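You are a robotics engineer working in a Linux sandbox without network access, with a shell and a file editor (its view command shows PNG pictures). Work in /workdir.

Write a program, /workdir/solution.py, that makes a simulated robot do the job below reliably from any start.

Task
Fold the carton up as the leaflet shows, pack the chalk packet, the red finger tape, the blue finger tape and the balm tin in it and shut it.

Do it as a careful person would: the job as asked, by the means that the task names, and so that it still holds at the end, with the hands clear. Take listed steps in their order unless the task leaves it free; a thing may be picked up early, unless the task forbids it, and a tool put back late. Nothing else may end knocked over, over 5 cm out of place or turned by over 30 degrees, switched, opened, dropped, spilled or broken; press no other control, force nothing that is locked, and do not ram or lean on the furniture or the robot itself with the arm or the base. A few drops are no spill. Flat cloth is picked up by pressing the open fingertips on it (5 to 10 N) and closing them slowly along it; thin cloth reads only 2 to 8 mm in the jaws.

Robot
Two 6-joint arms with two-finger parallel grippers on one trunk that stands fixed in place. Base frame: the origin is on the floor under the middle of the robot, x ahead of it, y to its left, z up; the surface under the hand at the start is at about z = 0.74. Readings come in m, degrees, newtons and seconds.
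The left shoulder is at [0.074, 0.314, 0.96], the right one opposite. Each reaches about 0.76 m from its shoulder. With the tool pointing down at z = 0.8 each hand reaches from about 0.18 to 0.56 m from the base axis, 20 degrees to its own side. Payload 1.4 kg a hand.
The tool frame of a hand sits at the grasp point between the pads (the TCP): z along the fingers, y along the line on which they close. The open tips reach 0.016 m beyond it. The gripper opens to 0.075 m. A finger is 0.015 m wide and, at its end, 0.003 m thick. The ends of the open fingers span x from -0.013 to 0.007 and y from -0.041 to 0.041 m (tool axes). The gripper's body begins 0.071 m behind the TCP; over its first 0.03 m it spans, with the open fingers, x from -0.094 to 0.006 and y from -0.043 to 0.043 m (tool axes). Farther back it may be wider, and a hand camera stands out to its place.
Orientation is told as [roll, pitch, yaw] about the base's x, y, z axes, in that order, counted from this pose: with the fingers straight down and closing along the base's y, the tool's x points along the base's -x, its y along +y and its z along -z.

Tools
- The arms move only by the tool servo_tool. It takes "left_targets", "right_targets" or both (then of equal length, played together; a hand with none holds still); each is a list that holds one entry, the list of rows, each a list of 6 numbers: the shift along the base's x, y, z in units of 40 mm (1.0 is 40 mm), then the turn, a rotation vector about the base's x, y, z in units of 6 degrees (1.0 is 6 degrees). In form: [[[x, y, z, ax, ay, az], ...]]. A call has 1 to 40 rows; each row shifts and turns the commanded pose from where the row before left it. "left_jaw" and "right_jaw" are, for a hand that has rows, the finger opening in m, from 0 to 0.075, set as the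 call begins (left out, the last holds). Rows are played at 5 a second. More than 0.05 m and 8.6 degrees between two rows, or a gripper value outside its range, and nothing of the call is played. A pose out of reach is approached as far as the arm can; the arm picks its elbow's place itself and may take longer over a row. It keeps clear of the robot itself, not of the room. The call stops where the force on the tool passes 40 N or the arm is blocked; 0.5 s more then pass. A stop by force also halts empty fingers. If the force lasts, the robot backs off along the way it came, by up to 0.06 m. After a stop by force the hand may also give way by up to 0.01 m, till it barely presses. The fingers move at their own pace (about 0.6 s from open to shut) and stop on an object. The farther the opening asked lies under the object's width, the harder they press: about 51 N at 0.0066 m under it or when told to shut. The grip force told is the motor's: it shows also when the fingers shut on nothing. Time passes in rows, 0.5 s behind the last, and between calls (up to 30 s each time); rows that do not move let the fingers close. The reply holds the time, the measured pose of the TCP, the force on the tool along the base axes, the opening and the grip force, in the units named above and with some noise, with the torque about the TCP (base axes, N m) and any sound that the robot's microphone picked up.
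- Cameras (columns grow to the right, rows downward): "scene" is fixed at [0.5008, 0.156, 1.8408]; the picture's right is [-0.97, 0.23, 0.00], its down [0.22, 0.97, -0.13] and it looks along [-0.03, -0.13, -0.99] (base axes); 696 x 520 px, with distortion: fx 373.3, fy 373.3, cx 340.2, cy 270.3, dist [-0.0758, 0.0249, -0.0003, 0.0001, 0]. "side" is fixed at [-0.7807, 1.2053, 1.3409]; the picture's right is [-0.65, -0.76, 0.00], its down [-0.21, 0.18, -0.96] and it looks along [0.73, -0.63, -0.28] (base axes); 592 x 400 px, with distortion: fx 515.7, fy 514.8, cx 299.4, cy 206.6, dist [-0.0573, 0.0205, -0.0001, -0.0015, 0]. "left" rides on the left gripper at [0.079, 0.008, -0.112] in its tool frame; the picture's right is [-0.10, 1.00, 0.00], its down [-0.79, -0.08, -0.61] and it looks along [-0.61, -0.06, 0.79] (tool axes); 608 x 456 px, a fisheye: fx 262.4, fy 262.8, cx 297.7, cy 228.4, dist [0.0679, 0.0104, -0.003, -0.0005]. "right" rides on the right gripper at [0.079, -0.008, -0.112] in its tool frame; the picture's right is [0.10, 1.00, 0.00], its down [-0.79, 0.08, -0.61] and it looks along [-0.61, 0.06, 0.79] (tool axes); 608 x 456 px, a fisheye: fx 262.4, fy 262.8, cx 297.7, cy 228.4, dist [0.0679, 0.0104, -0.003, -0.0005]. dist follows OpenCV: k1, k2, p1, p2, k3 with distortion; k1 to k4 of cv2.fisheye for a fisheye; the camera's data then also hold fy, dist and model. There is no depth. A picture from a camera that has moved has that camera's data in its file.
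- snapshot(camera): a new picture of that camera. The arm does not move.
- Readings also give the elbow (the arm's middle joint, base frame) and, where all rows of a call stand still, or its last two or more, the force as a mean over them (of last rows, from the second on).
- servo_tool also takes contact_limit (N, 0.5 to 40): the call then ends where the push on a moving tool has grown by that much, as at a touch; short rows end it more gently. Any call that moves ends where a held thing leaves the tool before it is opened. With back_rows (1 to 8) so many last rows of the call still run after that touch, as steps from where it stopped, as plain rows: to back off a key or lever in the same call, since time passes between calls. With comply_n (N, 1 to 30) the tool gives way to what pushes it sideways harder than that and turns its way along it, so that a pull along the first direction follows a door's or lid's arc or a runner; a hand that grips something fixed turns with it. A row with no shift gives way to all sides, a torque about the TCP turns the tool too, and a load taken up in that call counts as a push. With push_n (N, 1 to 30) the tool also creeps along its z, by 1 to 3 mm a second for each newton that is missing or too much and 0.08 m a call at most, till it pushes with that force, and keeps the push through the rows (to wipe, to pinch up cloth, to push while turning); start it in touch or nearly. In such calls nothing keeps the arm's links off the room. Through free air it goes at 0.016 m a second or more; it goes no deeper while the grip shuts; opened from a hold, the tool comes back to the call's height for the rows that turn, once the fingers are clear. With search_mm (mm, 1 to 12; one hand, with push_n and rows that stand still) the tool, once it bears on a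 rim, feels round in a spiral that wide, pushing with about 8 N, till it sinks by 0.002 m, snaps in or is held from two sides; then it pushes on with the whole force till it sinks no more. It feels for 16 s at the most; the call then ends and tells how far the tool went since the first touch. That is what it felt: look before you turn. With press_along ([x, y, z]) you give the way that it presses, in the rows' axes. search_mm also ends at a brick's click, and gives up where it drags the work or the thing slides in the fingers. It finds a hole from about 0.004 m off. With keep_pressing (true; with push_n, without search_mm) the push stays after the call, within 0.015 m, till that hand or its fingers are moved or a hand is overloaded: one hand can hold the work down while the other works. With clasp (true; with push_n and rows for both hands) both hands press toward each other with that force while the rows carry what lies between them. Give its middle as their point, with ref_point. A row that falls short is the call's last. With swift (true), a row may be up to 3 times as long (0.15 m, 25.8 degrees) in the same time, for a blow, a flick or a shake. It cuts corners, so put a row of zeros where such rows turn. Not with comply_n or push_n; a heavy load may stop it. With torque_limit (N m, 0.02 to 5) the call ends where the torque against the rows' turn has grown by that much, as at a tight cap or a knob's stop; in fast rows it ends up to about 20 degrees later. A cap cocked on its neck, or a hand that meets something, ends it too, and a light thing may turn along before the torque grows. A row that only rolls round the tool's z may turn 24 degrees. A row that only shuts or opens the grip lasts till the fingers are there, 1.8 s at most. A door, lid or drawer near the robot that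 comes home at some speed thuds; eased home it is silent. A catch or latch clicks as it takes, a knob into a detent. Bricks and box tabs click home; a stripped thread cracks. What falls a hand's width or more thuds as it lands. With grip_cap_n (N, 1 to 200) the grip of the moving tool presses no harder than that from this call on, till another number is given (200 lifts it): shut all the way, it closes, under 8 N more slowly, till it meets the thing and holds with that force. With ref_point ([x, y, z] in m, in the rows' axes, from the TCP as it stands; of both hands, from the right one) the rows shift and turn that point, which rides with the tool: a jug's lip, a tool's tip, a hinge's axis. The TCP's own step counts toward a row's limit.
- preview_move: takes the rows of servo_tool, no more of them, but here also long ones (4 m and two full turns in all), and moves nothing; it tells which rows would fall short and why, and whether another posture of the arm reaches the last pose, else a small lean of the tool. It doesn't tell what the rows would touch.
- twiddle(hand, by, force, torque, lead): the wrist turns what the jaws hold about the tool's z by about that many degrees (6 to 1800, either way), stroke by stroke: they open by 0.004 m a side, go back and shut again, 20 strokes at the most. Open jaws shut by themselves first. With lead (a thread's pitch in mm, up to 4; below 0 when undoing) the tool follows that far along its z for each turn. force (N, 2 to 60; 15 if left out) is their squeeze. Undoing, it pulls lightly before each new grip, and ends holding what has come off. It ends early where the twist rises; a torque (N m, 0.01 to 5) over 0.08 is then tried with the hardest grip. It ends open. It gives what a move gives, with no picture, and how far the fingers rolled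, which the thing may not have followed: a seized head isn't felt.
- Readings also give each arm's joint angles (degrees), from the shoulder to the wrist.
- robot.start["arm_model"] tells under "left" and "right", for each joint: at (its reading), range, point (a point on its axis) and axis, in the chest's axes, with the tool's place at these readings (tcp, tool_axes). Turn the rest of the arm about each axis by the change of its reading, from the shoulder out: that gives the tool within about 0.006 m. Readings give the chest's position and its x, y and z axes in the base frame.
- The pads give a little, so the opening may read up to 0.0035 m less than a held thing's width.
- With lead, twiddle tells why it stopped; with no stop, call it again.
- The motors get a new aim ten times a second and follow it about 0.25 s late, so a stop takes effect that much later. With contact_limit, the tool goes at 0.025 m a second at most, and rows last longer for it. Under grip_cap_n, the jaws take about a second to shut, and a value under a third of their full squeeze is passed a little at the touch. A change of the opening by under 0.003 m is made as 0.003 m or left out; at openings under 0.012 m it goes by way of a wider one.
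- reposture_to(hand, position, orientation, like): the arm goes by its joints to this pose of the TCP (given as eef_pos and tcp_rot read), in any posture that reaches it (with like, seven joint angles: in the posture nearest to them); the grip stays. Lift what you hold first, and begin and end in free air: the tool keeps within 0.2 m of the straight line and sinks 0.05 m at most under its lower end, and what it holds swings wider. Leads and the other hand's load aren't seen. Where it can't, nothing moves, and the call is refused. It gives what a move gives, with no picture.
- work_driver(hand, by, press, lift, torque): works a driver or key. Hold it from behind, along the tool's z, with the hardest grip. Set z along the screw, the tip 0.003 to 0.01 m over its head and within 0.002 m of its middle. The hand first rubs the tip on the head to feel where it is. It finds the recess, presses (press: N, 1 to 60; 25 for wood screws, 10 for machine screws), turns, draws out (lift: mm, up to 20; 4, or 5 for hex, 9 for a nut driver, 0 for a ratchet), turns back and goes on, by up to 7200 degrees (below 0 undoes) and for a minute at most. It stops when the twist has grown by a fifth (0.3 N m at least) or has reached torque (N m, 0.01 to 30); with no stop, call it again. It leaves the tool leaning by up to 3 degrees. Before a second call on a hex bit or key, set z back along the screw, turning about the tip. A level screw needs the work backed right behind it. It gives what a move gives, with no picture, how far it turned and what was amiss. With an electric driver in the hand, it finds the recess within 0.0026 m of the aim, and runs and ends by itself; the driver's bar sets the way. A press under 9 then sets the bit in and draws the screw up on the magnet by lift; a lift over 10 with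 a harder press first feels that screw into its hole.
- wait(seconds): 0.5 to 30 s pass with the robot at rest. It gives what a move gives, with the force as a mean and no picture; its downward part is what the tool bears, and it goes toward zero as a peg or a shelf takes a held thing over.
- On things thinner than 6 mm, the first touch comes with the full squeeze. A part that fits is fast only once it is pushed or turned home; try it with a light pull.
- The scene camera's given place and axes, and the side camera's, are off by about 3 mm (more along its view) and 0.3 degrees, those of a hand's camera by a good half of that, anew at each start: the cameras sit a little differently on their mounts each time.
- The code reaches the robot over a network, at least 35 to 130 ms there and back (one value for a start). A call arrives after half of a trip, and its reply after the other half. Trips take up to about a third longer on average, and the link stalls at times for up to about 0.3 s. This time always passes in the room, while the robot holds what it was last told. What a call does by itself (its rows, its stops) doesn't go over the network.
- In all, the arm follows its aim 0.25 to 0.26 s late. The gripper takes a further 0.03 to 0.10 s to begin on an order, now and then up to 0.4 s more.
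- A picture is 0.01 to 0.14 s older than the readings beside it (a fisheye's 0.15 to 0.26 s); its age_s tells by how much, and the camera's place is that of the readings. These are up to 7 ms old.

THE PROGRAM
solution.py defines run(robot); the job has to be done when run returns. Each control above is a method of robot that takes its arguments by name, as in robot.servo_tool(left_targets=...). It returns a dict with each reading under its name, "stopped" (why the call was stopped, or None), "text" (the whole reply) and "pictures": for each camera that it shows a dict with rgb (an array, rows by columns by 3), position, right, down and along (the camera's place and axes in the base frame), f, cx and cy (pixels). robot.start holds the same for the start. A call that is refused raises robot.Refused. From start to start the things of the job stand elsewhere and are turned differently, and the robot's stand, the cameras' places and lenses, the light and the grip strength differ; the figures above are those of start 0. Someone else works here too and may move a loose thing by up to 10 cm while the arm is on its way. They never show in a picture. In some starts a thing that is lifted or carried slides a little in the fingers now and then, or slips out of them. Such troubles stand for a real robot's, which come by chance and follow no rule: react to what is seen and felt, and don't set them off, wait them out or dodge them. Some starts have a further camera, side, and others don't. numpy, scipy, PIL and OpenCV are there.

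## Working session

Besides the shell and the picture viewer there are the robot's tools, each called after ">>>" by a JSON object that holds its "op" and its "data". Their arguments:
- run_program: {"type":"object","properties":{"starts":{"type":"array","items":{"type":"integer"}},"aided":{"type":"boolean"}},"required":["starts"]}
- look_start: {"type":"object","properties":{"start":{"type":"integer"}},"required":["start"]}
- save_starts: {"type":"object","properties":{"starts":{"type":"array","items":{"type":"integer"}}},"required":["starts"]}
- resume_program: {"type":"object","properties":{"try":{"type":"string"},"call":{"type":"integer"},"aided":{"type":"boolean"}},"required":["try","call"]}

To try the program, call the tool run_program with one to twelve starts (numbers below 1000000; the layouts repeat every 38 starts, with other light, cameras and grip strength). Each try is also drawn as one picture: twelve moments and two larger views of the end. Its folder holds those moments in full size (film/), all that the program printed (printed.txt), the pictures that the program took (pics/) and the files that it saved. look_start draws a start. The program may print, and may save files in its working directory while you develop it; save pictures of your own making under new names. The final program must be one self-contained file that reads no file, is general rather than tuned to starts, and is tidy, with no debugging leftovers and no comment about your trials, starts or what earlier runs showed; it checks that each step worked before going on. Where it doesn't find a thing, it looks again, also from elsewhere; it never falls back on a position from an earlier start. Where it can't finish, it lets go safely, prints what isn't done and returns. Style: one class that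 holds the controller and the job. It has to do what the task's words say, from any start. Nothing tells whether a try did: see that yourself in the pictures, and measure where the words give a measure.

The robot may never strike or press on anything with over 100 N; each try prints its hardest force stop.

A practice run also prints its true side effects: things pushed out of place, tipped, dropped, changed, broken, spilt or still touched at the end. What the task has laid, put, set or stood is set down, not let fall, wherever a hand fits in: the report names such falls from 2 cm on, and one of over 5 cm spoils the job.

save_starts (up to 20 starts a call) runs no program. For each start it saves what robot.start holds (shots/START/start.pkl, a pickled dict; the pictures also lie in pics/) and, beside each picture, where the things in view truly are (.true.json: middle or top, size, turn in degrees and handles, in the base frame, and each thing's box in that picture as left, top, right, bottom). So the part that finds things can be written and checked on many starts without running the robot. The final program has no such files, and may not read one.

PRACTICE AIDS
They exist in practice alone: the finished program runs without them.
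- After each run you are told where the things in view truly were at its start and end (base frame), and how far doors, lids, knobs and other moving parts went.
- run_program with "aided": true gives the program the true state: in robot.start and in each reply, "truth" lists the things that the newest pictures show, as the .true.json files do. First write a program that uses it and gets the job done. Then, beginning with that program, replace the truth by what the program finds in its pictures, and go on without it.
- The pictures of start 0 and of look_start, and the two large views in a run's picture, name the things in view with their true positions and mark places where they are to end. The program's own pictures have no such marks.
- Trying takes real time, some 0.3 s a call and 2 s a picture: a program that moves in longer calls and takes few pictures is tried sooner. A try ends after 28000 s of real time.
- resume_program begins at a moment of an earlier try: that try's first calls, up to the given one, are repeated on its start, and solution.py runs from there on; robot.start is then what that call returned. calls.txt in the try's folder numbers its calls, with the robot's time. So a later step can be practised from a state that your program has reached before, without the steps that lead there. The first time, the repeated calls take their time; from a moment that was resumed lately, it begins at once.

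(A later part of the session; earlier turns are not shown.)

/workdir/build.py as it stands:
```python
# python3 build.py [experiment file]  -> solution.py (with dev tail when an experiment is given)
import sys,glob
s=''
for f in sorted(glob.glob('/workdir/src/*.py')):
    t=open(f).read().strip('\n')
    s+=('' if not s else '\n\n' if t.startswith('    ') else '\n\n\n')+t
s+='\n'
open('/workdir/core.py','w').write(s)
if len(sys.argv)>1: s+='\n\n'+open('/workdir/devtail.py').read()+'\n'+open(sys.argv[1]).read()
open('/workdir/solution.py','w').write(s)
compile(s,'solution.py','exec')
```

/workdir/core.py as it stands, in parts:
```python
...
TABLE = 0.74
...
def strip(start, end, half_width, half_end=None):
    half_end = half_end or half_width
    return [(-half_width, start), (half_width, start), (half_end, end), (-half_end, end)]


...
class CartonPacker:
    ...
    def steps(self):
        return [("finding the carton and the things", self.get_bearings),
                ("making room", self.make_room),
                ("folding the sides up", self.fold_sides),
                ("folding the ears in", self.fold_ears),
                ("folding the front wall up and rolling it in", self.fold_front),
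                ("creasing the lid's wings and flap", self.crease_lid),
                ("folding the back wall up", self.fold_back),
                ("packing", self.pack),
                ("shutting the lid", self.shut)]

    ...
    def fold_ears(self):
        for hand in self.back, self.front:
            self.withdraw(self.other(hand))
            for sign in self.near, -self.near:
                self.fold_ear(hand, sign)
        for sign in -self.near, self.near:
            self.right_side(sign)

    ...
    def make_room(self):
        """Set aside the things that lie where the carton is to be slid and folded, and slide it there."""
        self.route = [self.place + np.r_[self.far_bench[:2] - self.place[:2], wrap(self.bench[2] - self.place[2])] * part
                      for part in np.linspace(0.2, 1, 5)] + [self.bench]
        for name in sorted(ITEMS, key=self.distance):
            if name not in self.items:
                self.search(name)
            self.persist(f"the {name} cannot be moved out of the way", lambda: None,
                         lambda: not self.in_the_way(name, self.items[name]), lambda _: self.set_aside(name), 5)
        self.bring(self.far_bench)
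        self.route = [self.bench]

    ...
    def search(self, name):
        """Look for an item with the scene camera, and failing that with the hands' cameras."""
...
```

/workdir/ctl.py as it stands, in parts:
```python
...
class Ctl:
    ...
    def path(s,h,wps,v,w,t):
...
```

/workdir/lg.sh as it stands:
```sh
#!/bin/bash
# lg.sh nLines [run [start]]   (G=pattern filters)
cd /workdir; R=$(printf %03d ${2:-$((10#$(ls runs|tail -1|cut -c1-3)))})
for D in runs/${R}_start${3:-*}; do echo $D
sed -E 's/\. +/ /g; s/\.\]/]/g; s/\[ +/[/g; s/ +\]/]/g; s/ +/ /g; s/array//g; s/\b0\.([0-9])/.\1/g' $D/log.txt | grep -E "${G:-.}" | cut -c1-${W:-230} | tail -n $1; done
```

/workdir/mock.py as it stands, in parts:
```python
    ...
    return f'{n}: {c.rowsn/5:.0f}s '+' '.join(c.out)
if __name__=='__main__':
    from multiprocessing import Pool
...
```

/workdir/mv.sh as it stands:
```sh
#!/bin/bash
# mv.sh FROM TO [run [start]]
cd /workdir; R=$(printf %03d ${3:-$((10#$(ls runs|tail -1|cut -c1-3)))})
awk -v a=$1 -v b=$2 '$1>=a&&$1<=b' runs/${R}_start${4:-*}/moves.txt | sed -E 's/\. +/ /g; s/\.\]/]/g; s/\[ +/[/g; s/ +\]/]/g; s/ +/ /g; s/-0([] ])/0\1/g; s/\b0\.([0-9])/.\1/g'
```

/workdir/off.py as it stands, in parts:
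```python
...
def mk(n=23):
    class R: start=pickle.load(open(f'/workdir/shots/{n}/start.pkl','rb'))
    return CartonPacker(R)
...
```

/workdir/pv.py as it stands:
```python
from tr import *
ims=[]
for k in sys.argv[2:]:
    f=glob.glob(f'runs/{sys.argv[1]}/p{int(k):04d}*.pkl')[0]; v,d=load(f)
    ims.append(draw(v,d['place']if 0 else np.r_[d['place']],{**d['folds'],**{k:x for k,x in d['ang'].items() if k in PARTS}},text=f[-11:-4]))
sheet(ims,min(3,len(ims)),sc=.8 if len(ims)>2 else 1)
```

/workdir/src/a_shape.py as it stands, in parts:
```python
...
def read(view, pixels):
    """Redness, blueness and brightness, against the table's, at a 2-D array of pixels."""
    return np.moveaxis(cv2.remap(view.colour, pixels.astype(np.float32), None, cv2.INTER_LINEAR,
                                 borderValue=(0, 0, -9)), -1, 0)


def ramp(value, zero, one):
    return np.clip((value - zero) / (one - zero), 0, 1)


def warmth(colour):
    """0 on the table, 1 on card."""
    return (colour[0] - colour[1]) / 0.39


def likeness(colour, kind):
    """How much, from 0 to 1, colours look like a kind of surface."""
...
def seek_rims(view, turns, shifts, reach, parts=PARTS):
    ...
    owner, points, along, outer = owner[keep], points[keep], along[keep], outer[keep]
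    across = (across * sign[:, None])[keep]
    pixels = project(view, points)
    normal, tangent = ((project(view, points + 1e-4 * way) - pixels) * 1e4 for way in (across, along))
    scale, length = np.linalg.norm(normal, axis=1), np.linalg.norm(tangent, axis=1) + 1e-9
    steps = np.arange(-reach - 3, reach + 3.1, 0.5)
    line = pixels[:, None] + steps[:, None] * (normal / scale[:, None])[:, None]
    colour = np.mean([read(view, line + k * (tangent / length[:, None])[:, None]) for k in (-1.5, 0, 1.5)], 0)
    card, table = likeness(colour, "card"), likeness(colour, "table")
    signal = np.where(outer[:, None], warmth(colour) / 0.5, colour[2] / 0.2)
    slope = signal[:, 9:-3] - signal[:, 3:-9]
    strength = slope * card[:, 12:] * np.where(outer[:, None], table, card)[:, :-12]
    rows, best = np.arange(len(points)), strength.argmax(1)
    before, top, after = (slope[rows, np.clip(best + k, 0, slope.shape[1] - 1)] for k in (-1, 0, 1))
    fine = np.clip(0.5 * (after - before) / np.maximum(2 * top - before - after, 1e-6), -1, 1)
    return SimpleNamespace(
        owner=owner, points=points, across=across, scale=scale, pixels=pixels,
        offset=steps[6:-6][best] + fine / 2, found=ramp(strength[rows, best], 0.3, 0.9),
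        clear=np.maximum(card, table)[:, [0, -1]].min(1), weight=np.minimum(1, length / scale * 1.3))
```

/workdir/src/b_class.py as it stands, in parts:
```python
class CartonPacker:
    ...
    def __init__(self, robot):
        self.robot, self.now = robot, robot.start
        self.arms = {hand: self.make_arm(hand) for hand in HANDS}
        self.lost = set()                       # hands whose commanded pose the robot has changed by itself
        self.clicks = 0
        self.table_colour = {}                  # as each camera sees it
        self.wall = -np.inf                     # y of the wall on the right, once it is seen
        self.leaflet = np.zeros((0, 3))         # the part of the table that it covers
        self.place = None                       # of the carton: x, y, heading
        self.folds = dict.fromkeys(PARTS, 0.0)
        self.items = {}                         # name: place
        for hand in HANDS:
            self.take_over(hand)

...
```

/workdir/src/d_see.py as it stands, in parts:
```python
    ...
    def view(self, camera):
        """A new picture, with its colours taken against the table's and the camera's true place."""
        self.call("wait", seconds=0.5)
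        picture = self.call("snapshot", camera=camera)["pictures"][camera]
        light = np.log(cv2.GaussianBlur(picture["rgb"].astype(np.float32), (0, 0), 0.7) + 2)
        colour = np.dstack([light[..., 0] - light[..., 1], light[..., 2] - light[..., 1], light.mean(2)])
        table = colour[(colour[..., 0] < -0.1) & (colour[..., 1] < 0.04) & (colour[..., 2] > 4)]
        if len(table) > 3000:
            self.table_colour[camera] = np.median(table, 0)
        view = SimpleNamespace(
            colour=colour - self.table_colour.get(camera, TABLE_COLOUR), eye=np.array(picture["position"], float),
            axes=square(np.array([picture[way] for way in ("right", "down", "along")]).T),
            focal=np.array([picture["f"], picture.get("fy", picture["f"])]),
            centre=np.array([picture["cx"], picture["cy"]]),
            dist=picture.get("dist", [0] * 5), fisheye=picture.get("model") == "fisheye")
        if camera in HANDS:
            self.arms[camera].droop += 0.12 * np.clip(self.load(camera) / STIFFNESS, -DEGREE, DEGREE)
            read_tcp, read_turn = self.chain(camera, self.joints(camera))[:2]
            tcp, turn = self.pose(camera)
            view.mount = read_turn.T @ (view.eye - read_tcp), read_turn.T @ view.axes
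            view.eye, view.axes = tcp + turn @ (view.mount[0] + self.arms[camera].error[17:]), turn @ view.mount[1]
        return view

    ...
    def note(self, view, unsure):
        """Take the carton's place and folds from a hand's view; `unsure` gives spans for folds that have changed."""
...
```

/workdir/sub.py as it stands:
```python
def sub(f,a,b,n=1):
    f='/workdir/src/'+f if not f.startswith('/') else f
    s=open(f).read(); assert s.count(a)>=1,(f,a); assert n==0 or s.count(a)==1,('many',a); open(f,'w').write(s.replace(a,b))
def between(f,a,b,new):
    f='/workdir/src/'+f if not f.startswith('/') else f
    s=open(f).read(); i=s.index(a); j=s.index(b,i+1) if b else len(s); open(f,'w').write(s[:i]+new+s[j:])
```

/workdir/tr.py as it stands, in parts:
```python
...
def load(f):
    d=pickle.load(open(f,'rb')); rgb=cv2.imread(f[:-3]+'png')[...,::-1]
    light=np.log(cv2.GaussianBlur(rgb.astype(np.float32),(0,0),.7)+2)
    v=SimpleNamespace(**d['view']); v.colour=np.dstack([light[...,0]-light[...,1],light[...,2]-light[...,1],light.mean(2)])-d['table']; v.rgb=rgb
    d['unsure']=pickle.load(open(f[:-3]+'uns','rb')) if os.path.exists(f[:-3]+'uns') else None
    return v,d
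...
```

>>> {"op": "run_program", "data": {"starts": [38,42,57,43], "aided": true}}

```text
start 38: the program ran to its end; ended at 1739 s after 1606 calls; force stops 1, the hardest at 40 N; side effects: none; picture: runs/080_start38/film.png
truly, at the start (base frame, m): carton middle [0.447, 0.143, 0.741], turned -174.0 degrees; chalk packet middle [0.545, 0.516, 0.752], turned -51.0 degrees; carton inside top [0.447, 0.142, 0.743], turned -174.0 degrees; finger tape middle [0.627, 0.326, 0.75], turned 27.0 degrees; finger tape middle [0.407, -0.302, 0.75], turned -177.0 degrees; balm tin middle [0.553, -0.268, 0.75], turned -18.0 degrees; carton right lid wing middle [0.357, -0.077, 0.741], turned to 0.0 degrees (shut 90.0, open 0.0); carton right back ear middle [0.337, 0.026, 0.741], turned to 0.0 degrees (shut 90.0, open 0.0); carton lid middle [0.467, -0.063, 0.741], turned to 0.0 degrees (shut 90.0, open 0.0); carton lid flap middle [0.477, -0.159, 0.741], turned to 0.0 degrees (shut 90.0, open 0.0); carton back wall middle [0.458, 0.038, 0.741], turned to -0.0 degrees (shut 90.0, open 0.0); carton right side middle [0.327, 0.132, 0.741], turned to 0.0 degrees (shut 90.0, open 0.0); carton left lid wing middle [0.578, -0.055, 0.741], turned to 0.0 degrees (shut 90.0, open 0.0); carton left back ear middle [0.578, 0.05, 0.741], turned to 0.0 degrees (shut 90.0, open 0.0); carton inner wall middle [0.432, 0.304, 0.741], turned to 0.0 degrees (shut 90.0, open 0.0); carton right front ear middle [0.316, 0.239, 0.741], turned to -0.0 degrees (shut 90.0, open 0.0)
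truly, at the end (base frame, m): carton middle [0.423, 0.059, 0.741], turned 179.0 degrees; chalk packet middle [0.379, 0.031, 0.755], turned -1.0 degrees; carton inside top [0.423, 0.057, 0.743], turned 179.0 degrees; finger tape middle [0.467, 0.027, 0.753], turned -66.0 degrees; finger tape middle [0.384, 0.1, 0.753], turned -86.0 degrees; balm tin middle [0.463, 0.086, 0.753], turned 69.0 degrees; carton right front ear middle [0.357, 0.138, 0.766], turned to 89.6 degrees (shut 90.0, open 0.0); carton wall top middle [0.424, 0.138, 0.791], turned to 90.2 degrees (shut 90.0, open 0.0); carton front wall middle [0.424, 0.141, 0.766], turned to 89.4 degrees (shut 90.0, open 0.0); carton inner wall middle [0.424, 0.134, 0.766], turned to 89.0 degrees (shut 90.0, open 0.0); carton lid flap middle [0.424, 0.129, 0.764], turned to 84.8 degrees (shut 90.0, open 0.0); carton right side middle [0.327, 0.06, 0.766], turned to 90.2 degrees (shut 90.0, open 0.0); carton right lid wing middle [0.331, 0.056, 0.768], turned to 90.3 degrees (shut 90.0, open 0.0); carton left front ear middle [0.491, 0.137, 0.766], turned to 89.6 degrees (shut 90.0, open 0.0); carton lid middle [0.423, 0.052, 0.787], turned to 94.9 degrees (shut 90.0, open 0.0); carton right back ear middle [0.353, -0.018, 0.766], turned to 89.5 degrees (shut 90.0, open 0.0)
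truly, parts that move: carton right lid wing turns from 90 (shut) to 0 (open) degrees: 0 at the start, 0 to 172 on the way, 90.3 at the end; carton right back ear turns from 90 (shut) to 0 (open) degrees: 0 at the start, -73.7 to 170.2 on the way, 89.5 at the end; carton lid turns from 90 (shut) to 0 (open) degrees: 0 at the start, -5.4 to 94.9 on the way, 94.9 at the end; carton lid flap turns from 90 (shut) to 0 (open) degrees: 0 at the start, 0 to 110.8 on the way, 84.8 at the end; carton back wall turns from 90 (shut) to 0 (open) degrees: -0 at the start, -0.1 to 90.5 on the way, 87 at the end; carton right side turns from 90 (shut) to 0 (open) degrees: 0 at the start, 0 to 159.3 on the way, 90.2 at the end; carton left lid wing turns from 90 (shut) to 0 (open) degrees: 0 at the start, 0 to 172 on the way, 94.1 at the end; carton left back ear turns from 90 (shut) to 0 (open) degrees: 0 at the start, -35.2 to 166 on the way, 89.4 at the end
Trying again: stopped in row 2 (left hand): the force on the tool passed its limit at 40 N (the readings are from after the stop); the commanded pose is now the measured one

start 42: the program ran to its end; ended at 1809 s after 1688 calls; force stops 0; side effects: none; picture: runs/080_start42/film.png
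truly, at the start (base frame, m): carton middle [0.32, 0.057, 0.741], turned -21.0 degrees; chalk packet middle [0.251, 0.404, 0.752], turned 102.0 degrees; carton inside top [0.321, 0.059, 0.743], turned -21.0 degrees; finger tape middle [0.37, 0.428, 0.75], turned -145.0 degrees; finger tape middle [0.35, -0.219, 0.75], turned 111.0 degrees; balm tin middle [0.452, -0.323, 0.75], turned 29.0 degrees; carton front wall middle [0.281, -0.041, 0.741], turned to -0.0 degrees (shut 90.0, open 0.0); carton wall top middle [0.271, -0.067, 0.741], turned to -0.0 degrees (shut 90.0, open 0.0); carton lid middle [0.396, 0.25, 0.741], turned to 0.0 degrees (shut 90.0, open 0.0); carton inner wall middle [0.261, -0.093, 0.741], turned to 0.0 degrees (shut 90.0, open 0.0); carton back wall middle [0.359, 0.156, 0.741], turned to -0.0 degrees (shut 90.0, open 0.0); carton left lid wing middle [0.294, 0.294, 0.741], turned to 0.0 degrees (shut 90.0, open 0.0); carton left front ear middle [0.168, 0.002, 0.741], turned to -0.0 degrees (shut 90.0, open 0.0); carton lid flap middle [0.431, 0.34, 0.741], turned to 0.0 degrees (shut 90.0, open 0.0); carton right front ear middle [0.394, -0.087, 0.741], turned to -0.0 degrees (shut 90.0, open 0.0); carton right lid wing middle [0.5, 0.213, 0.741], turned to 0.0 degrees (shut 90.0, open 0.0)
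truly, at the end (base frame, m): carton middle [0.389, -0.072, 0.741], turned 0.0 degrees; chalk packet middle [0.349, -0.103, 0.755], turned -1.0 degrees; carton inside top [0.389, -0.07, 0.743], turned 0.0 degrees; finger tape middle [0.438, -0.108, 0.753], turned 102.0 degrees; finger tape middle [0.356, -0.032, 0.753], turned -173.0 degrees; balm tin middle [0.436, -0.036, 0.753], turned 121.0 degrees; carton lid flap middle [0.391, 0.224, 0.758], turned to 52.5 degrees (shut 90.0, open 0.0); carton left front ear middle [0.322, -0.15, 0.765], turned to 89.6 degrees (shut 90.0, open 0.0); carton wall top middle [0.389, -0.15, 0.791], turned to 89.8 degrees (shut 90.0, open 0.0); carton left lid wing middle [0.3, 0.139, 0.76], turned to 95.0 degrees (shut 90.0, open 0.0); carton front wall middle [0.389, -0.153, 0.766], turned to 89.4 degrees (shut 90.0, open 0.0); carton inner wall middle [0.389, -0.146, 0.766], turned to 89.4 degrees (shut 90.0, open 0.0); carton lid middle [0.39, 0.136, 0.742], turned to -0.0 degrees (shut 90.0, open 0.0); carton right front ear middle [0.456, -0.15, 0.766], turned to 89.6 degrees (shut 90.0, open 0.0); carton left side middle [0.293, -0.071, 0.766], turned to 91.5 degrees (shut 90.0, open 0.0); carton right lid wing middle [0.481, 0.138, 0.76], turned to 92.8 degrees (shut 90.0, open 0.0)
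truly, parts that move: carton front wall turns from 90 (shut) to 0 (open) degrees: -0 at the start, -0.1 to 90.9 on the way, 89.4 at the end; carton wall top turns from 90 (shut) to 0 (open) degrees: -0 at the start, -0 to 97.9 on the way, 89.8 at the end; carton lid turns from 90 (shut) to 0 (open) degrees: 0 at the start, 0 to 0.1 on the way, -0 at the end; carton inner wall turns from 90 (shut) to 0 (open) degrees: 0 at the start, -0.2 to 100.9 on the way, 89.4 at the end; carton back wall turns from 90 (shut) to 0 (open) degrees: -0 at the start, -0.1 to 2 on the way, 0 at the end; carton left lid wing turns from 90 (shut) to 0 (open) degrees: 0 at the start, 0 to 172 on the way, 95 at the end; carton left front ear turns from 90 (shut) to 0 (open) degrees: -0 at the start, -76.1 to 165.3 on the way, 89.6 at the end; carton lid flap turns from 90 (shut) to 0 (open) degrees: 0 at the start, 0 to 103.8 on the way, 52.5 at the end
Trying again: the carton does not look as expected
Trying again: the carton does not look as expected
Trying again: the carton does not look as expected
Trying again: the carton does not look as expected
Gave up, as the lid does not stay shut. Not done: shutting the lid

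start 57: the program ran to its end; ended at 480 s after 482 calls; force stops 0; side effects: none; picture: runs/080_start57/film.png
truly, at the start (base frame, m): carton middle [0.522, 0.134, 0.741], turned 148.0 degrees; chalk packet middle [0.736, 0.405, 0.752], turned -78.0 degrees; carton inside top [0.521, 0.133, 0.743], turned 148.0 degrees; finger tape middle [0.445, 0.372, 0.75], turned -85.0 degrees; finger tape middle [0.502, -0.229, 0.75], turned -83.0 degrees; balm tin middle [0.742, -0.264, 0.75], turned 109.0 degrees; carton right lid wing middle [0.316, 0.016, 0.741], turned to 0.0 degrees (shut 90.0, open 0.0); carton right side middle [0.42, 0.199, 0.741], turned to 0.0 degrees (shut 90.0, open 0.0); carton right back ear middle [0.363, 0.109, 0.741], turned to 0.0 degrees (shut 90.0, open 0.0); carton lid flap middle [0.36, -0.123, 0.741], turned to 0.0 degrees (shut 90.0, open 0.0); carton lid middle [0.411, -0.041, 0.741], turned to -0.0 degrees (shut 90.0, open 0.0); carton right front ear middle [0.477, 0.29, 0.741], turned to -0.0 degrees (shut 90.0, open 0.0); carton back wall middle [0.465, 0.044, 0.741], turned to -0.0 degrees (shut 90.0, open 0.0); carton front wall middle [0.579, 0.224, 0.741], turned to -0.0 degrees (shut 90.0, open 0.0); carton left lid wing middle [0.504, -0.103, 0.741], turned to 0.0 degrees (shut 90.0, open 0.0); carton wall top middle [0.594, 0.248, 0.741], turned to -0.0 degrees (shut 90.0, open 0.0)
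truly, at the end (base frame, m): carton middle [0.395, 0.05, 0.742], turned 178.0 degrees; chalk packet middle [0.736, 0.405, 0.752], turned -78.0 degrees; carton inside top [0.395, 0.048, 0.743], turned 178.0 degrees; finger tape middle [0.443, 0.445, 0.75], turned -74.0 degrees; finger tape middle [0.505, -0.349, 0.75], turned -99.0 degrees; balm tin middle [0.742, -0.264, 0.75], turned 109.0 degrees; carton lid flap middle [0.383, -0.254, 0.742], turned to 0.0 degrees (shut 90.0, open 0.0); carton inner wall middle [0.402, 0.211, 0.742], turned to -0.0 degrees (shut 90.0, open 0.0); carton right front ear middle [0.278, 0.162, 0.742], turned to 0.0 degrees (shut 90.0, open 0.0); carton wall top middle [0.4, 0.184, 0.742], turned to -0.0 degrees (shut 90.0, open 0.0); carton right lid wing middle [0.276, -0.156, 0.742], turned to 0.1 degrees (shut 90.0, open 0.0); carton front wall middle [0.399, 0.156, 0.742], turned to 0.0 degrees (shut 90.0, open 0.0); carton lid middle [0.387, -0.157, 0.741], turned to 0.0 degrees (shut 90.0, open 0.0); carton left lid wing middle [0.498, -0.165, 0.742], turned to 0.1 degrees (shut 90.0, open 0.0); carton right side middle [0.274, 0.055, 0.742], turned to 0.0 degrees (shut 90.0, open 0.0); carton left front ear middle [0.52, 0.152, 0.742], turned to 0.0 degrees (shut 90.0, open 0.0)
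truly, parts that move: carton right lid wing turns from 90 (shut) to 0 (open) degrees: 0 at the start, 0 to 0.1 on the way, 0.1 at the end; carton right side turns from 90 (shut) to 0 (open) degrees: 0 at the start, 0 to 0 on the way, 0 at the end; carton right back ear turns from 90 (shut) to 0 (open) degrees: 0 at the start, 0 to 0 on the way, 0 at the end; carton lid flap turns from 90 (shut) to 0 (open) degrees: 0 at the start, 0 to 0 on the way, 0 at the end; carton lid turns from 90 (shut) to 0 (open) degrees: -0 at the start, -0 to -0 on the way, 0 at the end; carton right front ear turns from 90 (shut) to 0 (open) degrees: -0 at the start, -0 to -0 on the way, 0 at the end; carton back wall turns from 90 (shut) to 0 (open) degrees: -0 at the start, -0 to -0 on the way, -0 at the end; carton front wall turns from 90 (shut) to 0 (open) degrees: -0 at the start, -0 to -0 on the way, 0 at the end
Gave up, as the carton does not slide into place. Not done: making room; folding the sides up; folding the ears in; folding the front wall up and rolling it in; creasing the lid's wings and flap; folding the back wall up; packing; shutting the lid

start 43: the program ran to its end; ended at 1602 s after 1370 calls; force stops 0; side effects: none; picture: runs/080_start43/film.png
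truly, at the start (base frame, m): carton middle [0.452, 0.094, 0.741], turned 153.0 degrees; chalk packet middle [0.544, 0.345, 0.752], turned 175.0 degrees; carton inside top [0.451, 0.093, 0.743], turned 153.0 degrees; finger tape middle [0.403, 0.393, 0.75], turned 125.0 degrees; finger tape middle [0.755, -0.293, 0.75], turned -107.0 degrees; balm tin middle [0.596, -0.27, 0.75], turned 83.0 degrees; carton right side middle [0.343, 0.148, 0.741], turned to 0.0 degrees (shut 90.0, open 0.0); carton right front ear middle [0.391, 0.244, 0.741], turned to -0.0 degrees (shut 90.0, open 0.0); carton right back ear middle [0.296, 0.054, 0.741], turned to 0.0 degrees (shut 90.0, open 0.0); carton front wall middle [0.499, 0.189, 0.741], turned to -0.0 degrees (shut 90.0, open 0.0); carton wall top middle [0.512, 0.214, 0.741], turned to -0.0 degrees (shut 90.0, open 0.0); carton back wall middle [0.404, -0.001, 0.741], turned to -0.0 degrees (shut 90.0, open 0.0); carton inner wall middle [0.524, 0.239, 0.741], turned to -0.0 degrees (shut 90.0, open 0.0); carton right lid wing middle [0.258, -0.044, 0.741], turned to 0.0 degrees (shut 90.0, open 0.0); carton left side middle [0.56, 0.04, 0.741], turned to 0.0 degrees (shut 90.0, open 0.0); carton left front ear middle [0.608, 0.136, 0.741], turned to -0.0 degrees (shut 90.0, open 0.0)
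truly, at the end (base frame, m): carton middle [0.407, 0.057, 0.742], turned 179.0 degrees; chalk packet middle [0.544, 0.345, 0.752], turned 175.0 degrees; carton inside top [0.407, 0.056, 0.743], turned 179.0 degrees; finger tape middle [0.403, 0.393, 0.75], turned 125.0 degrees; finger tape middle [0.755, -0.293, 0.75], turned -107.0 degrees; balm tin middle [0.513, -0.341, 0.75], turned 75.0 degrees; carton lid flap middle [0.402, -0.238, 0.758], turned to 55.0 degrees (shut 90.0, open 0.0); carton right lid wing middle [0.296, -0.151, 0.753], turned to 36.6 degrees (shut 90.0, open 0.0); carton right front ear middle [0.342, 0.137, 0.766], turned to 89.6 degrees (shut 90.0, open 0.0); carton wall top middle [0.409, 0.136, 0.791], turned to 90.0 degrees (shut 90.0, open 0.0); carton lid middle [0.403, -0.15, 0.742], turned to -0.0 degrees (shut 90.0, open 0.0); carton front wall middle [0.409, 0.139, 0.766], turned to 89.4 degrees (shut 90.0, open 0.0); carton inner wall middle [0.409, 0.132, 0.766], turned to 89.2 degrees (shut 90.0, open 0.0); carton left lid wing middle [0.493, -0.155, 0.76], turned to 96.3 degrees (shut 90.0, open 0.0); carton left front ear middle [0.476, 0.134, 0.766], turned to 89.6 degrees (shut 90.0, open 0.0); carton right side middle [0.311, 0.059, 0.766], turned to 90.2 degrees (shut 90.0, open 0.0)
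truly, parts that move: carton right side turns from 90 (shut) to 0 (open) degrees: 0 at the start, 0 to 159.4 on the way, 90.2 at the end; carton right front ear turns from 90 (shut) to 0 (open) degrees: -0 at the start, -73.9 to 164.3 on the way, 89.6 at the end; carton right back ear turns from 90 (shut) to 0 (open) degrees: 0 at the start, -73.9 to 172 on the way, 93.9 at the end; carton front wall turns from 90 (shut) to 0 (open) degrees: -0 at the start, -0.1 to 91 on the way, 89.4 at the end; carton wall top turns from 90 (shut) to 0 (open) degrees: -0 at the start, -0 to 97.6 on the way, 90 at the end; carton back wall turns from 90 (shut) to 0 (open) degrees: -0 at the start, -0.1 to 3.1 on the way, 0 at the end; carton inner wall turns from 90 (shut) to 0 (open) degrees: -0 at the start, -0.2 to 99.2 on the way, 89.2 at the end; carton right lid wing turns from 90 (shut) to 0 (open) degrees: 0 at the start, 0 to 95.3 on the way, 36.6 at the end
Gave up, as the back wall does not come up. Not done: folding the back wall up; packing; shutting the lid
```

```bash
cd /workdir; W=140 ./lg.sh 400 80 42 | sed -n '/fold_back/,/pack_item/p'; W=140 ./lg.sh 400 80 43 | sed -n '/fold_back/,$p' | cut -c1-120;  W=140 ./lg.sh 400 80 57 | sed -n '/# bring/,$p'
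```

```text
1432 #### fold_back t=1504 real=1292
1437 le [.392 -.076] 359.2 q=92,.53 e=[1.3 -11.1 .2] iw=95/89 bw=48/-0
1437 #### pack_item chalk packet t=1507 real=1296
1265 #### fold_back t=1438 real=1219
1270 ri [.413 .054] 178.9 q=218,.62 e=[1.7 -.8 -.1] bw=0/-0 rw=110/48
1278 > lift_lid
1295 ri [.414 .055] 178.7 q=304,.75 e=[3.8 -.3 -.3] bw=0/0 rs=97/90
1295 > lift_lid
1312 ri [.414 .055] 178.8 q=303,.74 e=[3.5 -.3 -.2] bw=0/0 rs=98/90
1312 > lift_lid
1329 ri [.414 .055] 178.8 q=295,.73 e=[3.3 -.3 -.2] bw=0/0 rs=99/90
1329 > lift_lid
1346 ri [.414 .055] 178.8 q=310,.75 e=[3.2 -.1 -.2] bw=0/0 rs=98/90
1346 > lift_lid
1363 ri [.414 .055] 178.8 q=309,.75 e=[3.3 .1 -.2] bw=0/0 rs=98/90
1369 #### end t=1602 real=1363
1370 truth {'f': 55, 'rs': 90, 'l': 0, 'rbe': 94, 'rw': 37, 'rfe': 90, 'lw': 96, 'bw': 0, 'fw': 89, 'lbe': 89, 'wt': 90,
307 #### bring t=290 real=212
312 le [.524 .137] 147.3 q=198,.73 e=[.9 -2 -.7]
335 le [.411 .068] 170.6 q=108,.71 e=[.6 1.6 -.4]
358 le [.399 .056] 176.5 q=108,.69 e=[-.4 .5 .5]
381 le [.397 .056] 177.7 q=109,.62 e=[.2 .6 -.3]
404 le [.397 .056] 177.8 q=109,.61 e=[.2 .8 -.2]
427 le [.397 .056] 177.8 q=108,.61 e=[.8 .6 -.2]
450 le [.397 .056] 177.8 q=107,.60 e=[.9 .7 -.2]
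473 le [.397 .055] 177.8 q=110,.62 e=[.9 .4 -.2]
481 #### end t=480 real=350
482 truth {'f': 0, 'rbe': 0, 'rw': 0, 'rs': 0, 'l': 0, 'bw': 0, 'lw': 0, 'rfe': 0, 'lbe': 0, 'fw': 0, 'wt': 0, 'iw': 0, 'ls': 0, 'lfe': 0}
```

```bash
cd /workdir && W=140 ./lg.sh 400 80 43 | sed -n '/crease_wing/,/crease_flap/p'; ./mv.sh 385 402 80 57 | cut -c1-90 | sed -n 5,12p; python3 pv.py 080_start42 1437 ; cp m1.png m2.png; python3 pv.py 080_start43 $(./lg.sh 400 80 43 | sed -n '/crease_flap/p' | cut -d' ' -f1); python3 -c "
import cv2,numpy as np; cv2.imwrite('m1.png',np.hstack([cv2.imread('m2.png'),cv2.imread('m1.png')]))"
```

```text
1055 #### crease_wing -1 t=1195 real=1022
1060 ri [.412 .059] 179.7 q=250,.90 e=[-.8 1.1 .7] lw=0/0
1062 > start_fold right .0 11.0
1089 ri [.413 .057] 179.2 q=282,.86 e=[1.2 -1.2 .2] fw=95/89 lw=25/26
1095 > swing right 24.767 168.0 14.0
1137 ri [.414 .057] 179.1 q=152,.75 e=[3 -1.4 .1] lw=97/96
1137 #### crease_wing 1 t=1281 real=1093
1142 ri [.412 .059] 179.4 q=209,.78 e=[.5 .4 .4] rw=0/0
1146 > start_fold right .0 11.0
1173 ri [.413 .057] 179.2 q=257,.78 e=[1.2 -1.1 .2] fw=97/89 rw=16/27
1173 > start_fold right 16.054 12.0
1199 ri [.412 .057] 179.0 q=290,.70 e=[.9 -1.2 -0] fw=97/89 rw=110/48
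1199 #### crease_flap t=1362 real=1157
393 r [-3 190 6] err [2.5 -.1 2.7] dr [0 -1 1] F [0 0 -12] w .0 g 46.1
395 l [3 -56 7] err [12.2 -3.9 3.8] dr [-1 -3 0] F [-7 0 -13] w .0 g 45.1
395 r [-4 190 6] err [3.3 .8 2.9] dr [0 -1 0] F [1 -5 -12] w .0 g 46.0
397 l [2 -55 7] err [13.1 -4.7 4.1] dr [-2 -3 0] F [-8 0 -13] w .0 g 44.9
397 r [-3 190 6] err [3.1 .7 2.8] dr [0 -1 0] F [1 -6 -12] w .0 g 46.1
399 l [0 -58 78] err [2.3 3.1 -2] dr [0 0 0] F [0 -1 -1] w .0 g 45.1
399 r [-4 191 78] err [.5 -1.7 -2.2] dr [-1 0 0] F [0 0 1] w .0 g 45.5
402 l [-2 -59 89] err [1.6 -.6 -1.2] dr [0 0 1] F [0 0 1] w 74.9 g .1
```

View /workdir/m1.png

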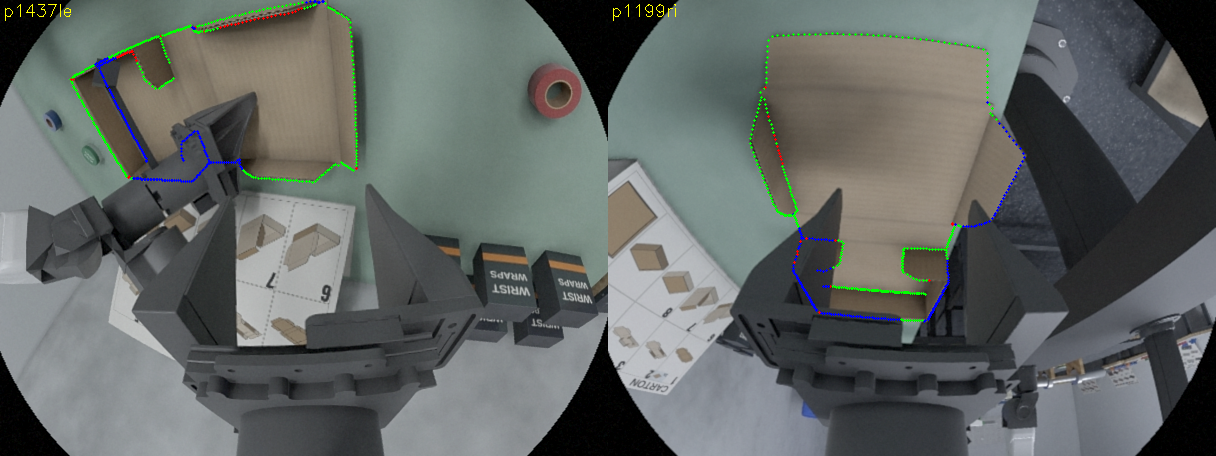

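```bash
cd /workdir && cat > vt.py <<'E'
# vision regression on saved notes: python3 vt.py RUNGLOB [all]
from tr import *
import re
def ab(n): return ''.join(w[0] for w in n.split())
C=mk()
def one(f):
    v,d=load(f[:-3]+'pkl'); u=d['unsure']
    if not d['truth'] or not(u or len(sys.argv)>2): return None
    log=open(os.path.dirname(f)+'/log.txt').read(); m=re.search(r'edge (\S+)',log); v.edge=float(m[1]) if m else .25
    c=C; c.place,c.folds=d['place'],dict(d['folds']); c.overview=lambda:0; c.find_carton=lambda v:c.place
    try: c.note(v,u); ok=True
    except Fault: ok=False
    seen={t['name'][7:].replace('lid flap','flap').replace('lid wing','wing') for t in d['truth'] if 'now' in t}
    e={p:(c.folds[p],d['ang'][p]) for p in u if p in seen}
    return f,ok,c.quality,e
if __name__=='__main__':
    from multiprocessing import Pool
    R=[r for r in Pool().map(one,sorted(glob.glob(f'runs/{sys.argv[1]}/p*.uns'))) if r]
    E=np.array([a-b for r in R for a,b in r[3].values()]); print(len(R),'n',len(E),'med',np.median(abs(E)).round(2),'>4:',(abs(E)>4).sum(),'>8:',(abs(E)>8).sum(),'q',np.percentile([r[2][1] for r in R],[1,10,50]).round(2))
    for f,ok,q,e in R:
        bad={ab(p):f'{a:.0f}/{b:.0f}' for p,(a,b) in e.items() if abs(a-b)>(8 if b>=0 else 12)}
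        if bad or not ok: print(f[5:-4].replace('_start',':'),'' if ok else 'FAIL',f'{q[0]:.0f},{q[1]:.2f}',*[f'{k}={v}' for k,v in bad.items()])
E
export OMP_NUM_THREADS=1 OPENBLAS_NUM_THREADS=1; python3 build.py; time python3 vt.py "0[78][089]_*"
cat > e.py <<'E'
from sub import *
sub('a_shape.py',"""    card, table = likeness(colour, "card"), likeness(colour, "table")
""","""    card, table = likeness(colour, "card"), likeness(colour, "table")
    overhangs = view.eye[0] + (points - view.eye)[:, 0] * (view.eye[2] - TABLE) / (view.eye - points)[:, 2] < view.edge
    table = np.where(overhangs[:, None], ramp(warmth(colour), 0.55, 0.35), table)
""")
sub('d_see.py',"""fisheye=picture.get("model") == "fisheye")""","""fisheye=picture.get("model") == "fisheye", edge=self.edge + 0.012)""")
sub('b_class.py',"""        self.wall = -np.inf                     # y of the wall on the right, once it is seen
""","""        self.edge = self.wall = -np.inf         # x of the table's near edge, y of the wall on the right
""")
sub('/workdir/vt.py',"v.edge=float(m[1]) if","v.edge=float(m[1])+.012 if")
E
python3 e.py; python3 build.py; python3 vt.py "0[78][089]_*"
```

```text
202 n 248 med 0.78 >4: 57 >8: 35 q [0.56 0.61 0.72]
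078:0/p0403le  187,0.71 ls=62/0
078:0/p0435le  135,0.77 lbe=-14/0
078:0/p0462le  178,0.80 lbe=-20/0
078:0/p0487le  185,0.75 lbe=-50/0
078:0/p0641le  181,0.72 rs=56/20
078:0/p0673le  161,0.64 rs=30/20
078:0/p0927le  291,0.69 iw=12/-1
078:0/p0965le  287,0.79 iw=10/1
078:0/p1005le  273,0.77 iw=29/19
078:0/p1025le  220,0.57 iw=30/19
078:0/p1062le  166,0.58 iw=104/42
078:0/p1098le  164,0.59 iw=104/70
078:0/p1131le  240,0.75 iw=103/77
078:0/p1145le  201,0.59 iw=104/67 fw=0/13
078:0/p1159le  199,0.57 iw=105/65 fw=0/13
078:0/p1173le  161,0.60 iw=106/65 fw=31/13
079:43/p0684le  155,0.60 rs=8/0
080:42/p0651ri  183,0.60 ls=33/24
080:42/p1437le  92,0.53 bw=48/-0
080:43/p0582le  134,0.56 rs=30/95 rfe=10/-42
080:43/p0915le  235,0.68 iw=13/4
080:43/p0943le  245,0.64 iw=21/10
080:43/p0966le  222,0.73 iw=23/13
080:43/p1173ri  257,0.78 rw=16/27
080:43/p1199ri  290,0.70 rw=110/48
202 n 248 med 0.71 >4: 46 >8: 30 q [0.55 0.61 0.69]
078:0/p0403le  187,0.71 ls=62/0
078:0/p0435le  135,0.77 lbe=-14/0
078:0/p0462le  178,0.80 lbe=-20/0
078:0/p0487le  218,0.70 lbe=-50/0
078:0/p0641le  206,0.65 rs=29/20
078:0/p0673le  210,0.62 rs=30/20 rbe=-46/0
078:0/p0927le  291,0.69 iw=12/-1
078:0/p0965le  287,0.79 iw=10/1
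078:0/p1005le  273,0.77 iw=29/19
078:0/p1025le  220,0.57 iw=30/19
078:0/p1062le  166,0.58 iw=104/42
078:0/p1098le  164,0.59 iw=104/70
078:0/p1131le  240,0.75 iw=103/77
078:0/p1145le  201,0.59 iw=104/67 fw=0/13
078:0/p1159le  199,0.57 iw=105/65 fw=0/13
078:0/p1173le  161,0.60 iw=106/65 fw=31/13
080:42/p0651ri  183,0.60 ls=33/24
080:42/p1437le  92,0.53 bw=48/-0
080:43/p0513le  196,0.57 rs=31/22
080:43/p0915le  235,0.62 iw=13/4
080:43/p0943le  245,0.59 iw=21/10
080:43/p0966le  221,0.66 iw=23/13
080:43/p1199ri  267,0.71 rw=37/48
real	0m20.706s
user	0m30.304s
sys	0m6.302s
```

```bash
cd /workdir && cat > sm.py <<'E'
# compact trace: python3 sm.py RUN [start]
import sys,glob,re
A=dict(start_fold='P',swing='S',start_ear='E',squeeze_ear='Q',lift_front='L',roll_front='R',press_wall_top='T',lift_lid='LL',push_back_wall='PB',set_aside='aside',draw_near='draw',carry='C',search='search',close_lid='CL')
for d in sorted(glob.glob(f"runs/{int(sys.argv[1]):03d}_start{sys.argv[2] if len(sys.argv)>2 else '*'}")):
    o=[d[14:]+':']; key=None; n=0
    for l in open(d+'/log.txt'):
        w=l.split()
        if w[1]=='####':
            a=w[2]; key={'fold_side':r'\b[lr]s','right_side':r'\b[lr]s','fold_ear':r'\b[lr][fb]e','crease_wing':r'\b[lr]w','crease_flap':r'\bf','fold_back':r'\bbw','fold_front':r'\b(?:fw|iw)','shut':r'\b(?:bw|l|f)'}.get(a); first=a not in('right_side',)
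            o.append('|'+{'fold_side':'s','right_side':'rs','fold_ear':'e','crease_wing':'w','crease_flap':'fl','fold_back':'bk','fold_front':'fr','make_room':'room','pack_item':w[3][:3],'bring':'br'}.get(a,a)+(f'@{w[0]}' if a in('fold_front','fold_back','shut','end','make_room') or w[3][:3]=='cha' else ''))
        elif w[1]=='>': o.append(A.get(w[2],w[2])+(w[3][:2] if w[2] in('set_aside','search') else '')); first=False
        elif w[1]=='!!': o.append(f'<{w[0]} '+re.sub(r"\s+"," ",' '.join(w[2:]).replace('the ',''))[:60]+'>') if w[2]=='FAULT' else 0
        elif w[1]=='SOUND': o.append('♪'+('' if 'click' in l else ' '.join(w[3:6])))
        elif w[1] in('le','ri'):
            if o[-1].startswith('|br') or o[-1]=='.' or o[-1].strip('.')=='': o.append('.') if not key else 0
            if key and not first:
                m=re.findall(key+r'=(-?\d+)(/-?\d+)?',l)[:2 if 'fw' in key else 1 if 'bw|' not in key else 3]
                o.append(','.join(a+(b if b and abs(int(a)-int(b[1:]))>3 else '' if b else '?') for a,b in m))
        elif w[1]=='EXC': o.append(l[-200:])
    print(re.sub(r'(?<=\.) \.','.',' '.join(o)).replace(' |','|'))
E
python3 sm.py 80
```

```text
38:|room@252 asidebl C asideba C|br ..|s P 26/20 S 90|br ..|s P 17 S 95|e E 45 Q 75 Q 92|e E 51 Q 89|e E 50 Q <670 FAULT Fault('stopped in row 2 (left hand): force on tool pas> 65 Q 92|e E 49 Q 93|rs 84? S 91?|rs 88?|fr@788 P 14/8 L 46,16/10 R ♪ 92/98 T |w P 26 S 96|w P <1022 FAULT OutOfReach('work is too near for right hand') [('act',>|br ... P S|fl P 27 S 54|bk@1197 LL 14? PB 33?|cha@1265 C|red C|blu C|bal C|shut@1435 CL |end@1605
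42:|room@252 asidech C asidebl C searchre searchba|br ....|s P 5 P 21/16 S 90|br ...|s P <560 FAULT OutOfReach('work is too near for right hand') [('act',>|br ... P P S|e E 44 Q 76 Q 91|e E 48 Q 89|e E 50 Q 87|e E <872 FAULT OutOfReach('work is too far for right hand') [('act', >|br ... E Q|rs 83? S 90?|rs 86? S 93?|fr@1006 P 11/4 P 16/10 L 50/45,19/12 R ♪ 92/99 T |w P 7 P 29 S 98|w P 28 S 96|fl P 21 S 52|bk@1432|cha@1437 C|red C|blu C|bal C|shut@1613 <1630 FAULT Fault('carton does not look as expected') [('<lambda>'> <1649 FAULT Fault('carton does not look as expected') [('<lambda>'> <1668 FAULT Fault('carton does not look as expected') [('<lambda>'> <1687 FAULT Fault('carton does not look as expected') [('<lambda>'>|end@1687
43:|room@257 asideba C|br .....|s P 25/19 S 90|br ..|s P 14/22 P 30/34 S 30/95 S 93|e E -50/-42 Q -50/-42 Q -50/-42|e E -50/-42 Q -50/-42|e E 50 Q 84|e E 50 Q 91|rs 83? S 91?|rs 86? S 92?|fr@881 P 13/4 P 21/10 L 46,23/13 R ♪ 92/98 T |w P 25 S 97|w P 16/27 P 110/48|fl P 29 S 55|bk@1265 LL 0 LL 0 LL 0 LL 0 LL 0|end@1369
57:|room@257 asidere C asidebl C|br ........|end@481
```

```bash
cd /workdir && W=130 ./lg.sh 400 80 38 | awk '$1>=640 && $1<=684' | cut -c1-150; ./mv.sh 660 672 80 38 | cut -c1-100; grep "^670 " -A3 runs/080_start38/texts.txt | cut -c1-330 | head -3; W=130 ./lg.sh 400 80 38 | sed -n '/# shut/,$p' | awk '{printf "%s; ", $0}' | sed 's/ ~ //g; s/[rl]w=[0-9]* *//g' | cut -c1-1300
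```

```text
657 le [.411 .053] 179.0 q=232,.72 e=[.2 -1.3 -0] rfe=50/50
657 > squeeze_ear left 50.453 .014
670 !! STOP stopped in row 2 (left hand): the force on the tool passed its limit at 40 N (the readings are from after the stop); t
670 !! FAULT Fault('stopped in row 2 (left hand): the force on the tool passed its limit at 40 N (the readings are from after the 
662 l [87 -118 76] err [-1.2 .5 -.2] dr [0 0 1] F [0 0 0] w 55.0 g .0
664 l [89 -118 25] err [-3.3 .9 -2.4] dr [0 0 0] F [0 0 1] w 55.0 g .1
666 l [69 -102 28] err [-12.1 25.9 .9] dr [5 3 2] F [2 -6 -9] w 54.5 g .0
668 l [70 -98 29] err [-7 42.3 1.5] dr [8 1 4] F [1 -7 -7] w 43.4 g .2
672 l [91 -85 28] err [-1.4 3 .4] dr [1 0 0] F [0 -1 -1] w 75.0 g .1
670 servo_tool time: 739.5
left_eef_pos: [0.3142, 0.1475, 0.7841]
left_tcp_rot: [-2.6, -15.4, -86.7]
1435 #### shut t=1616 real=1327; 1446 le [.428 .053] 178.9 q=258,.68 e=[-1.6 -2.5 -.1] rs=102/90; 1446 > close_lid; 1453bw=35 f=50 ; 1462l=-1 f=50 ; 1465l=1 f=50 ; 1468l=3 f=50 ; 1471l=4 f=50 ; 1474l=6 f=50 ; 1477l=17 f=50 ; 1480bw=90 l=30 f=50 ; 1483bw=90 l=40 ; 1486bw=90 l=47 ; 1489bw=90 l=55 f=50 ; 1492bw=90 l=62 f=50 ; 1495bw=90 l=63 f=50 ; 1498bw=90 l=64 f=50 ; 1501bw=90 l=64 f=53 ; 1504bw=90 l=64 f=54 ; 1507bw=90 l=64 f=54 ; 1510bw=90 l=64 f=54 ; 1513bw=90 l=64 f=65 ; 1516bw=90 l=64 f=66 ; 1519bw=90 l=63 f=69 ; 1522bw=90 l=63 f=71 ; 1525bw=90 l=62 f=83 ; 1528bw=90 l=62 f=85 ; 1531bw=90 l=60 f=95 ; 1534bw=89 l=62 f=103 ; 1537bw=89 l=63 f=103 ; 1540bw=89 l=63 f=103 ; 1543bw=89 l=63 f=104 ; 1546bw=89 l=63 f=104 ; 1549bw=89 l=65 f=105 ; 1552bw=89 l=66 f=106 ; 1555bw=89 l=66 f=107 ; 1558bw=90 l=66 f=107 ; 1561bw=90 l=65 f=108 ; 1563bw=90 l=65 f=108 ; 1566bw=90 l=69 f=111 ; 1569bw=86 l=79 f=108 ; 1572bw=86 l=84 f=107 ; 1574bw=87 l=84 f=107 ; 1577bw=87 l=84 f=107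 ; 1580bw=87 l=88 f=90 ; 1585l=88 f=90 ; 1588l=95 f=85 ; 1601 le [.426 .05] 179.0 q=340,.96 e=[-2.4 -2.9 -0] /90; 1605 #### end t=1739 real=1502; 1606 truth {'rs': 90, 'rw': 90, 'rfe': 90, 'rbe': 90, 'f': 85, 'fw': 89, 'l': 95, 'bw': 87, 'wt': 90, 'iw': 89, 'lfe': 90, 'ls': 9; 
```

```bash
cd /workdir && cat > lag.py <<'E'
# lag.py RUNGLOB OP : |err| of each move within an op
import sys,glob,re,numpy as np
for d in sorted(glob.glob(f'runs/{sys.argv[1]}')):
    L=[l.split() for l in open(d+'/log.txt') if '~' not in l and 'SOUND' not in l]; M=open(d+'/moves.txt').read().splitlines()
    for i,w in enumerate(L[:-1]):
        if w[1]=='>' and w[2]==sys.argv[2]:
            a,b=int(w[0]),int(L[i+1][0]); o=[]
            for m in M:
                if a<int(m.split()[0])<=b:
                    g=[np.array(x.split(),float) for x in re.findall(r'\[(.*?)\]',m)]; o.append(f'{np.linalg.norm(g[1]):.0f}'+(f'z{g[0][2]:.0f}' if len(sys.argv)>3 else ''))
            print(d[-2:],a,*o)
E
python3 lag.py "080_*" squeeze_ear | awk '{printf "%s; ", $0}'; echo; python3 lag.py "080_*" start_ear | awk '{printf "%s; ", $0}'; echo; python3 lag.py "080_*" roll_front z; python3 lag.py "078_*t0" roll_front z | head -1;  W=130 ./lg.sh 400 80 38 | sed -n '/roll_front/,/crease_wing/p' | awk '{printf "%s; ", $0}' | sed 's/ ~ / /g' | cut -c1-900
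```

```text
38 535 3 1 2 42 54 53 6 5 1; 38 557 1 2 2 14 4 10 4 4 2; 38 602 7 3 4 10 4 7 7 8 4; 38 657 1 1 4 29 43; 38 693 4 2 2 28 40 28 6 6 1; 38 738 3 3 4 11 3 5 6 4 3; 42 721 2 3 4 42 56 55 5 4 3; 42 743 2 2 3 14 5 6 1 2 4; 42 788 2 3 4 9 3 4 7 9 6; 42 843 2 4 2 26 42 9 4 4 4; 42 938 5 2 2 7 3 7 6 5 4; 43 646 3 2 1 44 58 57 6 6 2; 43 668 2 2 2 14 5 8 3 3 2; 43 713 7 2 5 12 6 7 6 5 3; 43 768 1 3 2 26 39 15 6 6 1; 43 813 3 6 5 11 4 7 4 4 2; 
38 517 2 3 3 8 3 3 3; 38 584 2 1 4 8 4 6 6; 38 639 1 1 4 9 2 0 1; 38 720 2 3 4 8 3 4 4; 42 703 4 3 3 14 3 1 4; 42 770 3 5 6 11 5 4 3; 42 825 1 3 6 8 1 2 2; 42 870 2; 42 920 2 2 3 6 3 3 3; 43 628 1 2 2 11 1 1 2; 43 695 4 3 4 9 5 3 5; 43 750 3 2 3 8 3 3 2; 43 795 3 7 5 7 1 2 4; 
38 845 1z110 3z137 3z122 3z71 2z71 6z67 10z57 14z45 14z43 7z39 16z20 17z9 13z7
42 1090 1z112 1z141 2z119 1z67 6z72 8z67 11z58 13z47 12z46 9z37 18z18 18z9 16z6
43 966 1z111 3z140 2z121 3z69 7z74 10z68 11z60 15z45 15z43 8z38 12z24 22z5
t0 1025 2z112 2z140 1z119 1z68 6z72 10z67 10z60 8z60 8z57 14z58 22z58 32z58 37z55 39z55 39z55 36z52 41z56 3z98 4z88
845 > roll_front; 854 fw=46 wt=6 iw=10 rs=89 rfe=91 ls=89 lfe=92 ; 857 fw=91 wt=10 iw=12 rs=89 rfe=91 ls=89 lfe=92 ; 860 fw=91 wt=29 iw=23 rs=89 rfe=94 ls=89 lfe=95 ; 863 fw=91 wt=60 iw=23 rs=89 rfe=95 ls=89 lfe=95 ; 866 fw=87 wt=96 iw=22 rs=90 rfe=90 ls=90 lfe=90 ; 869 fw=88 wt=97 iw=28 rs=90 rfe=90 ls=90 lfe=90 ; 872 fw=88 wt=98 iw=35 rs=90 rfe=90 ls=90 lfe=90 ; 875 fw=89 wt=98 iw=57 rs=90 rfe=90 ls=90 lfe=90 ; 878 fw=89 wt=97 iw=62 rs=90 rfe=90 ls=90 lfe=90 ; 881 fw=89 wt=78 iw=90 rs=90 rfe=90 ls=90 lfe=90 ; 883 !! STOP stopped in row 1 (left hand): the held thing left the tool; the commanded pose is now the measured one; 883 SOUND heard: click, click; 886 fw=90 wt=81 iw=99 rs=90 rfe=90 ls=90 lfe=90 ; 888 fw=90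 wt=81 iw=99 rs=90 rfe=90 ls=90 lfe=90 ; 890 fw=90 wt=81 iw=98 rs=90 rfe=90 ls=90 lfe=90 ; 892 fw=90 wt=81 iw=98 rs=90 rfe=90 ls=90 lfe=90 ; 900 le [.413 .053] 178.7 q=221,.72 e
```

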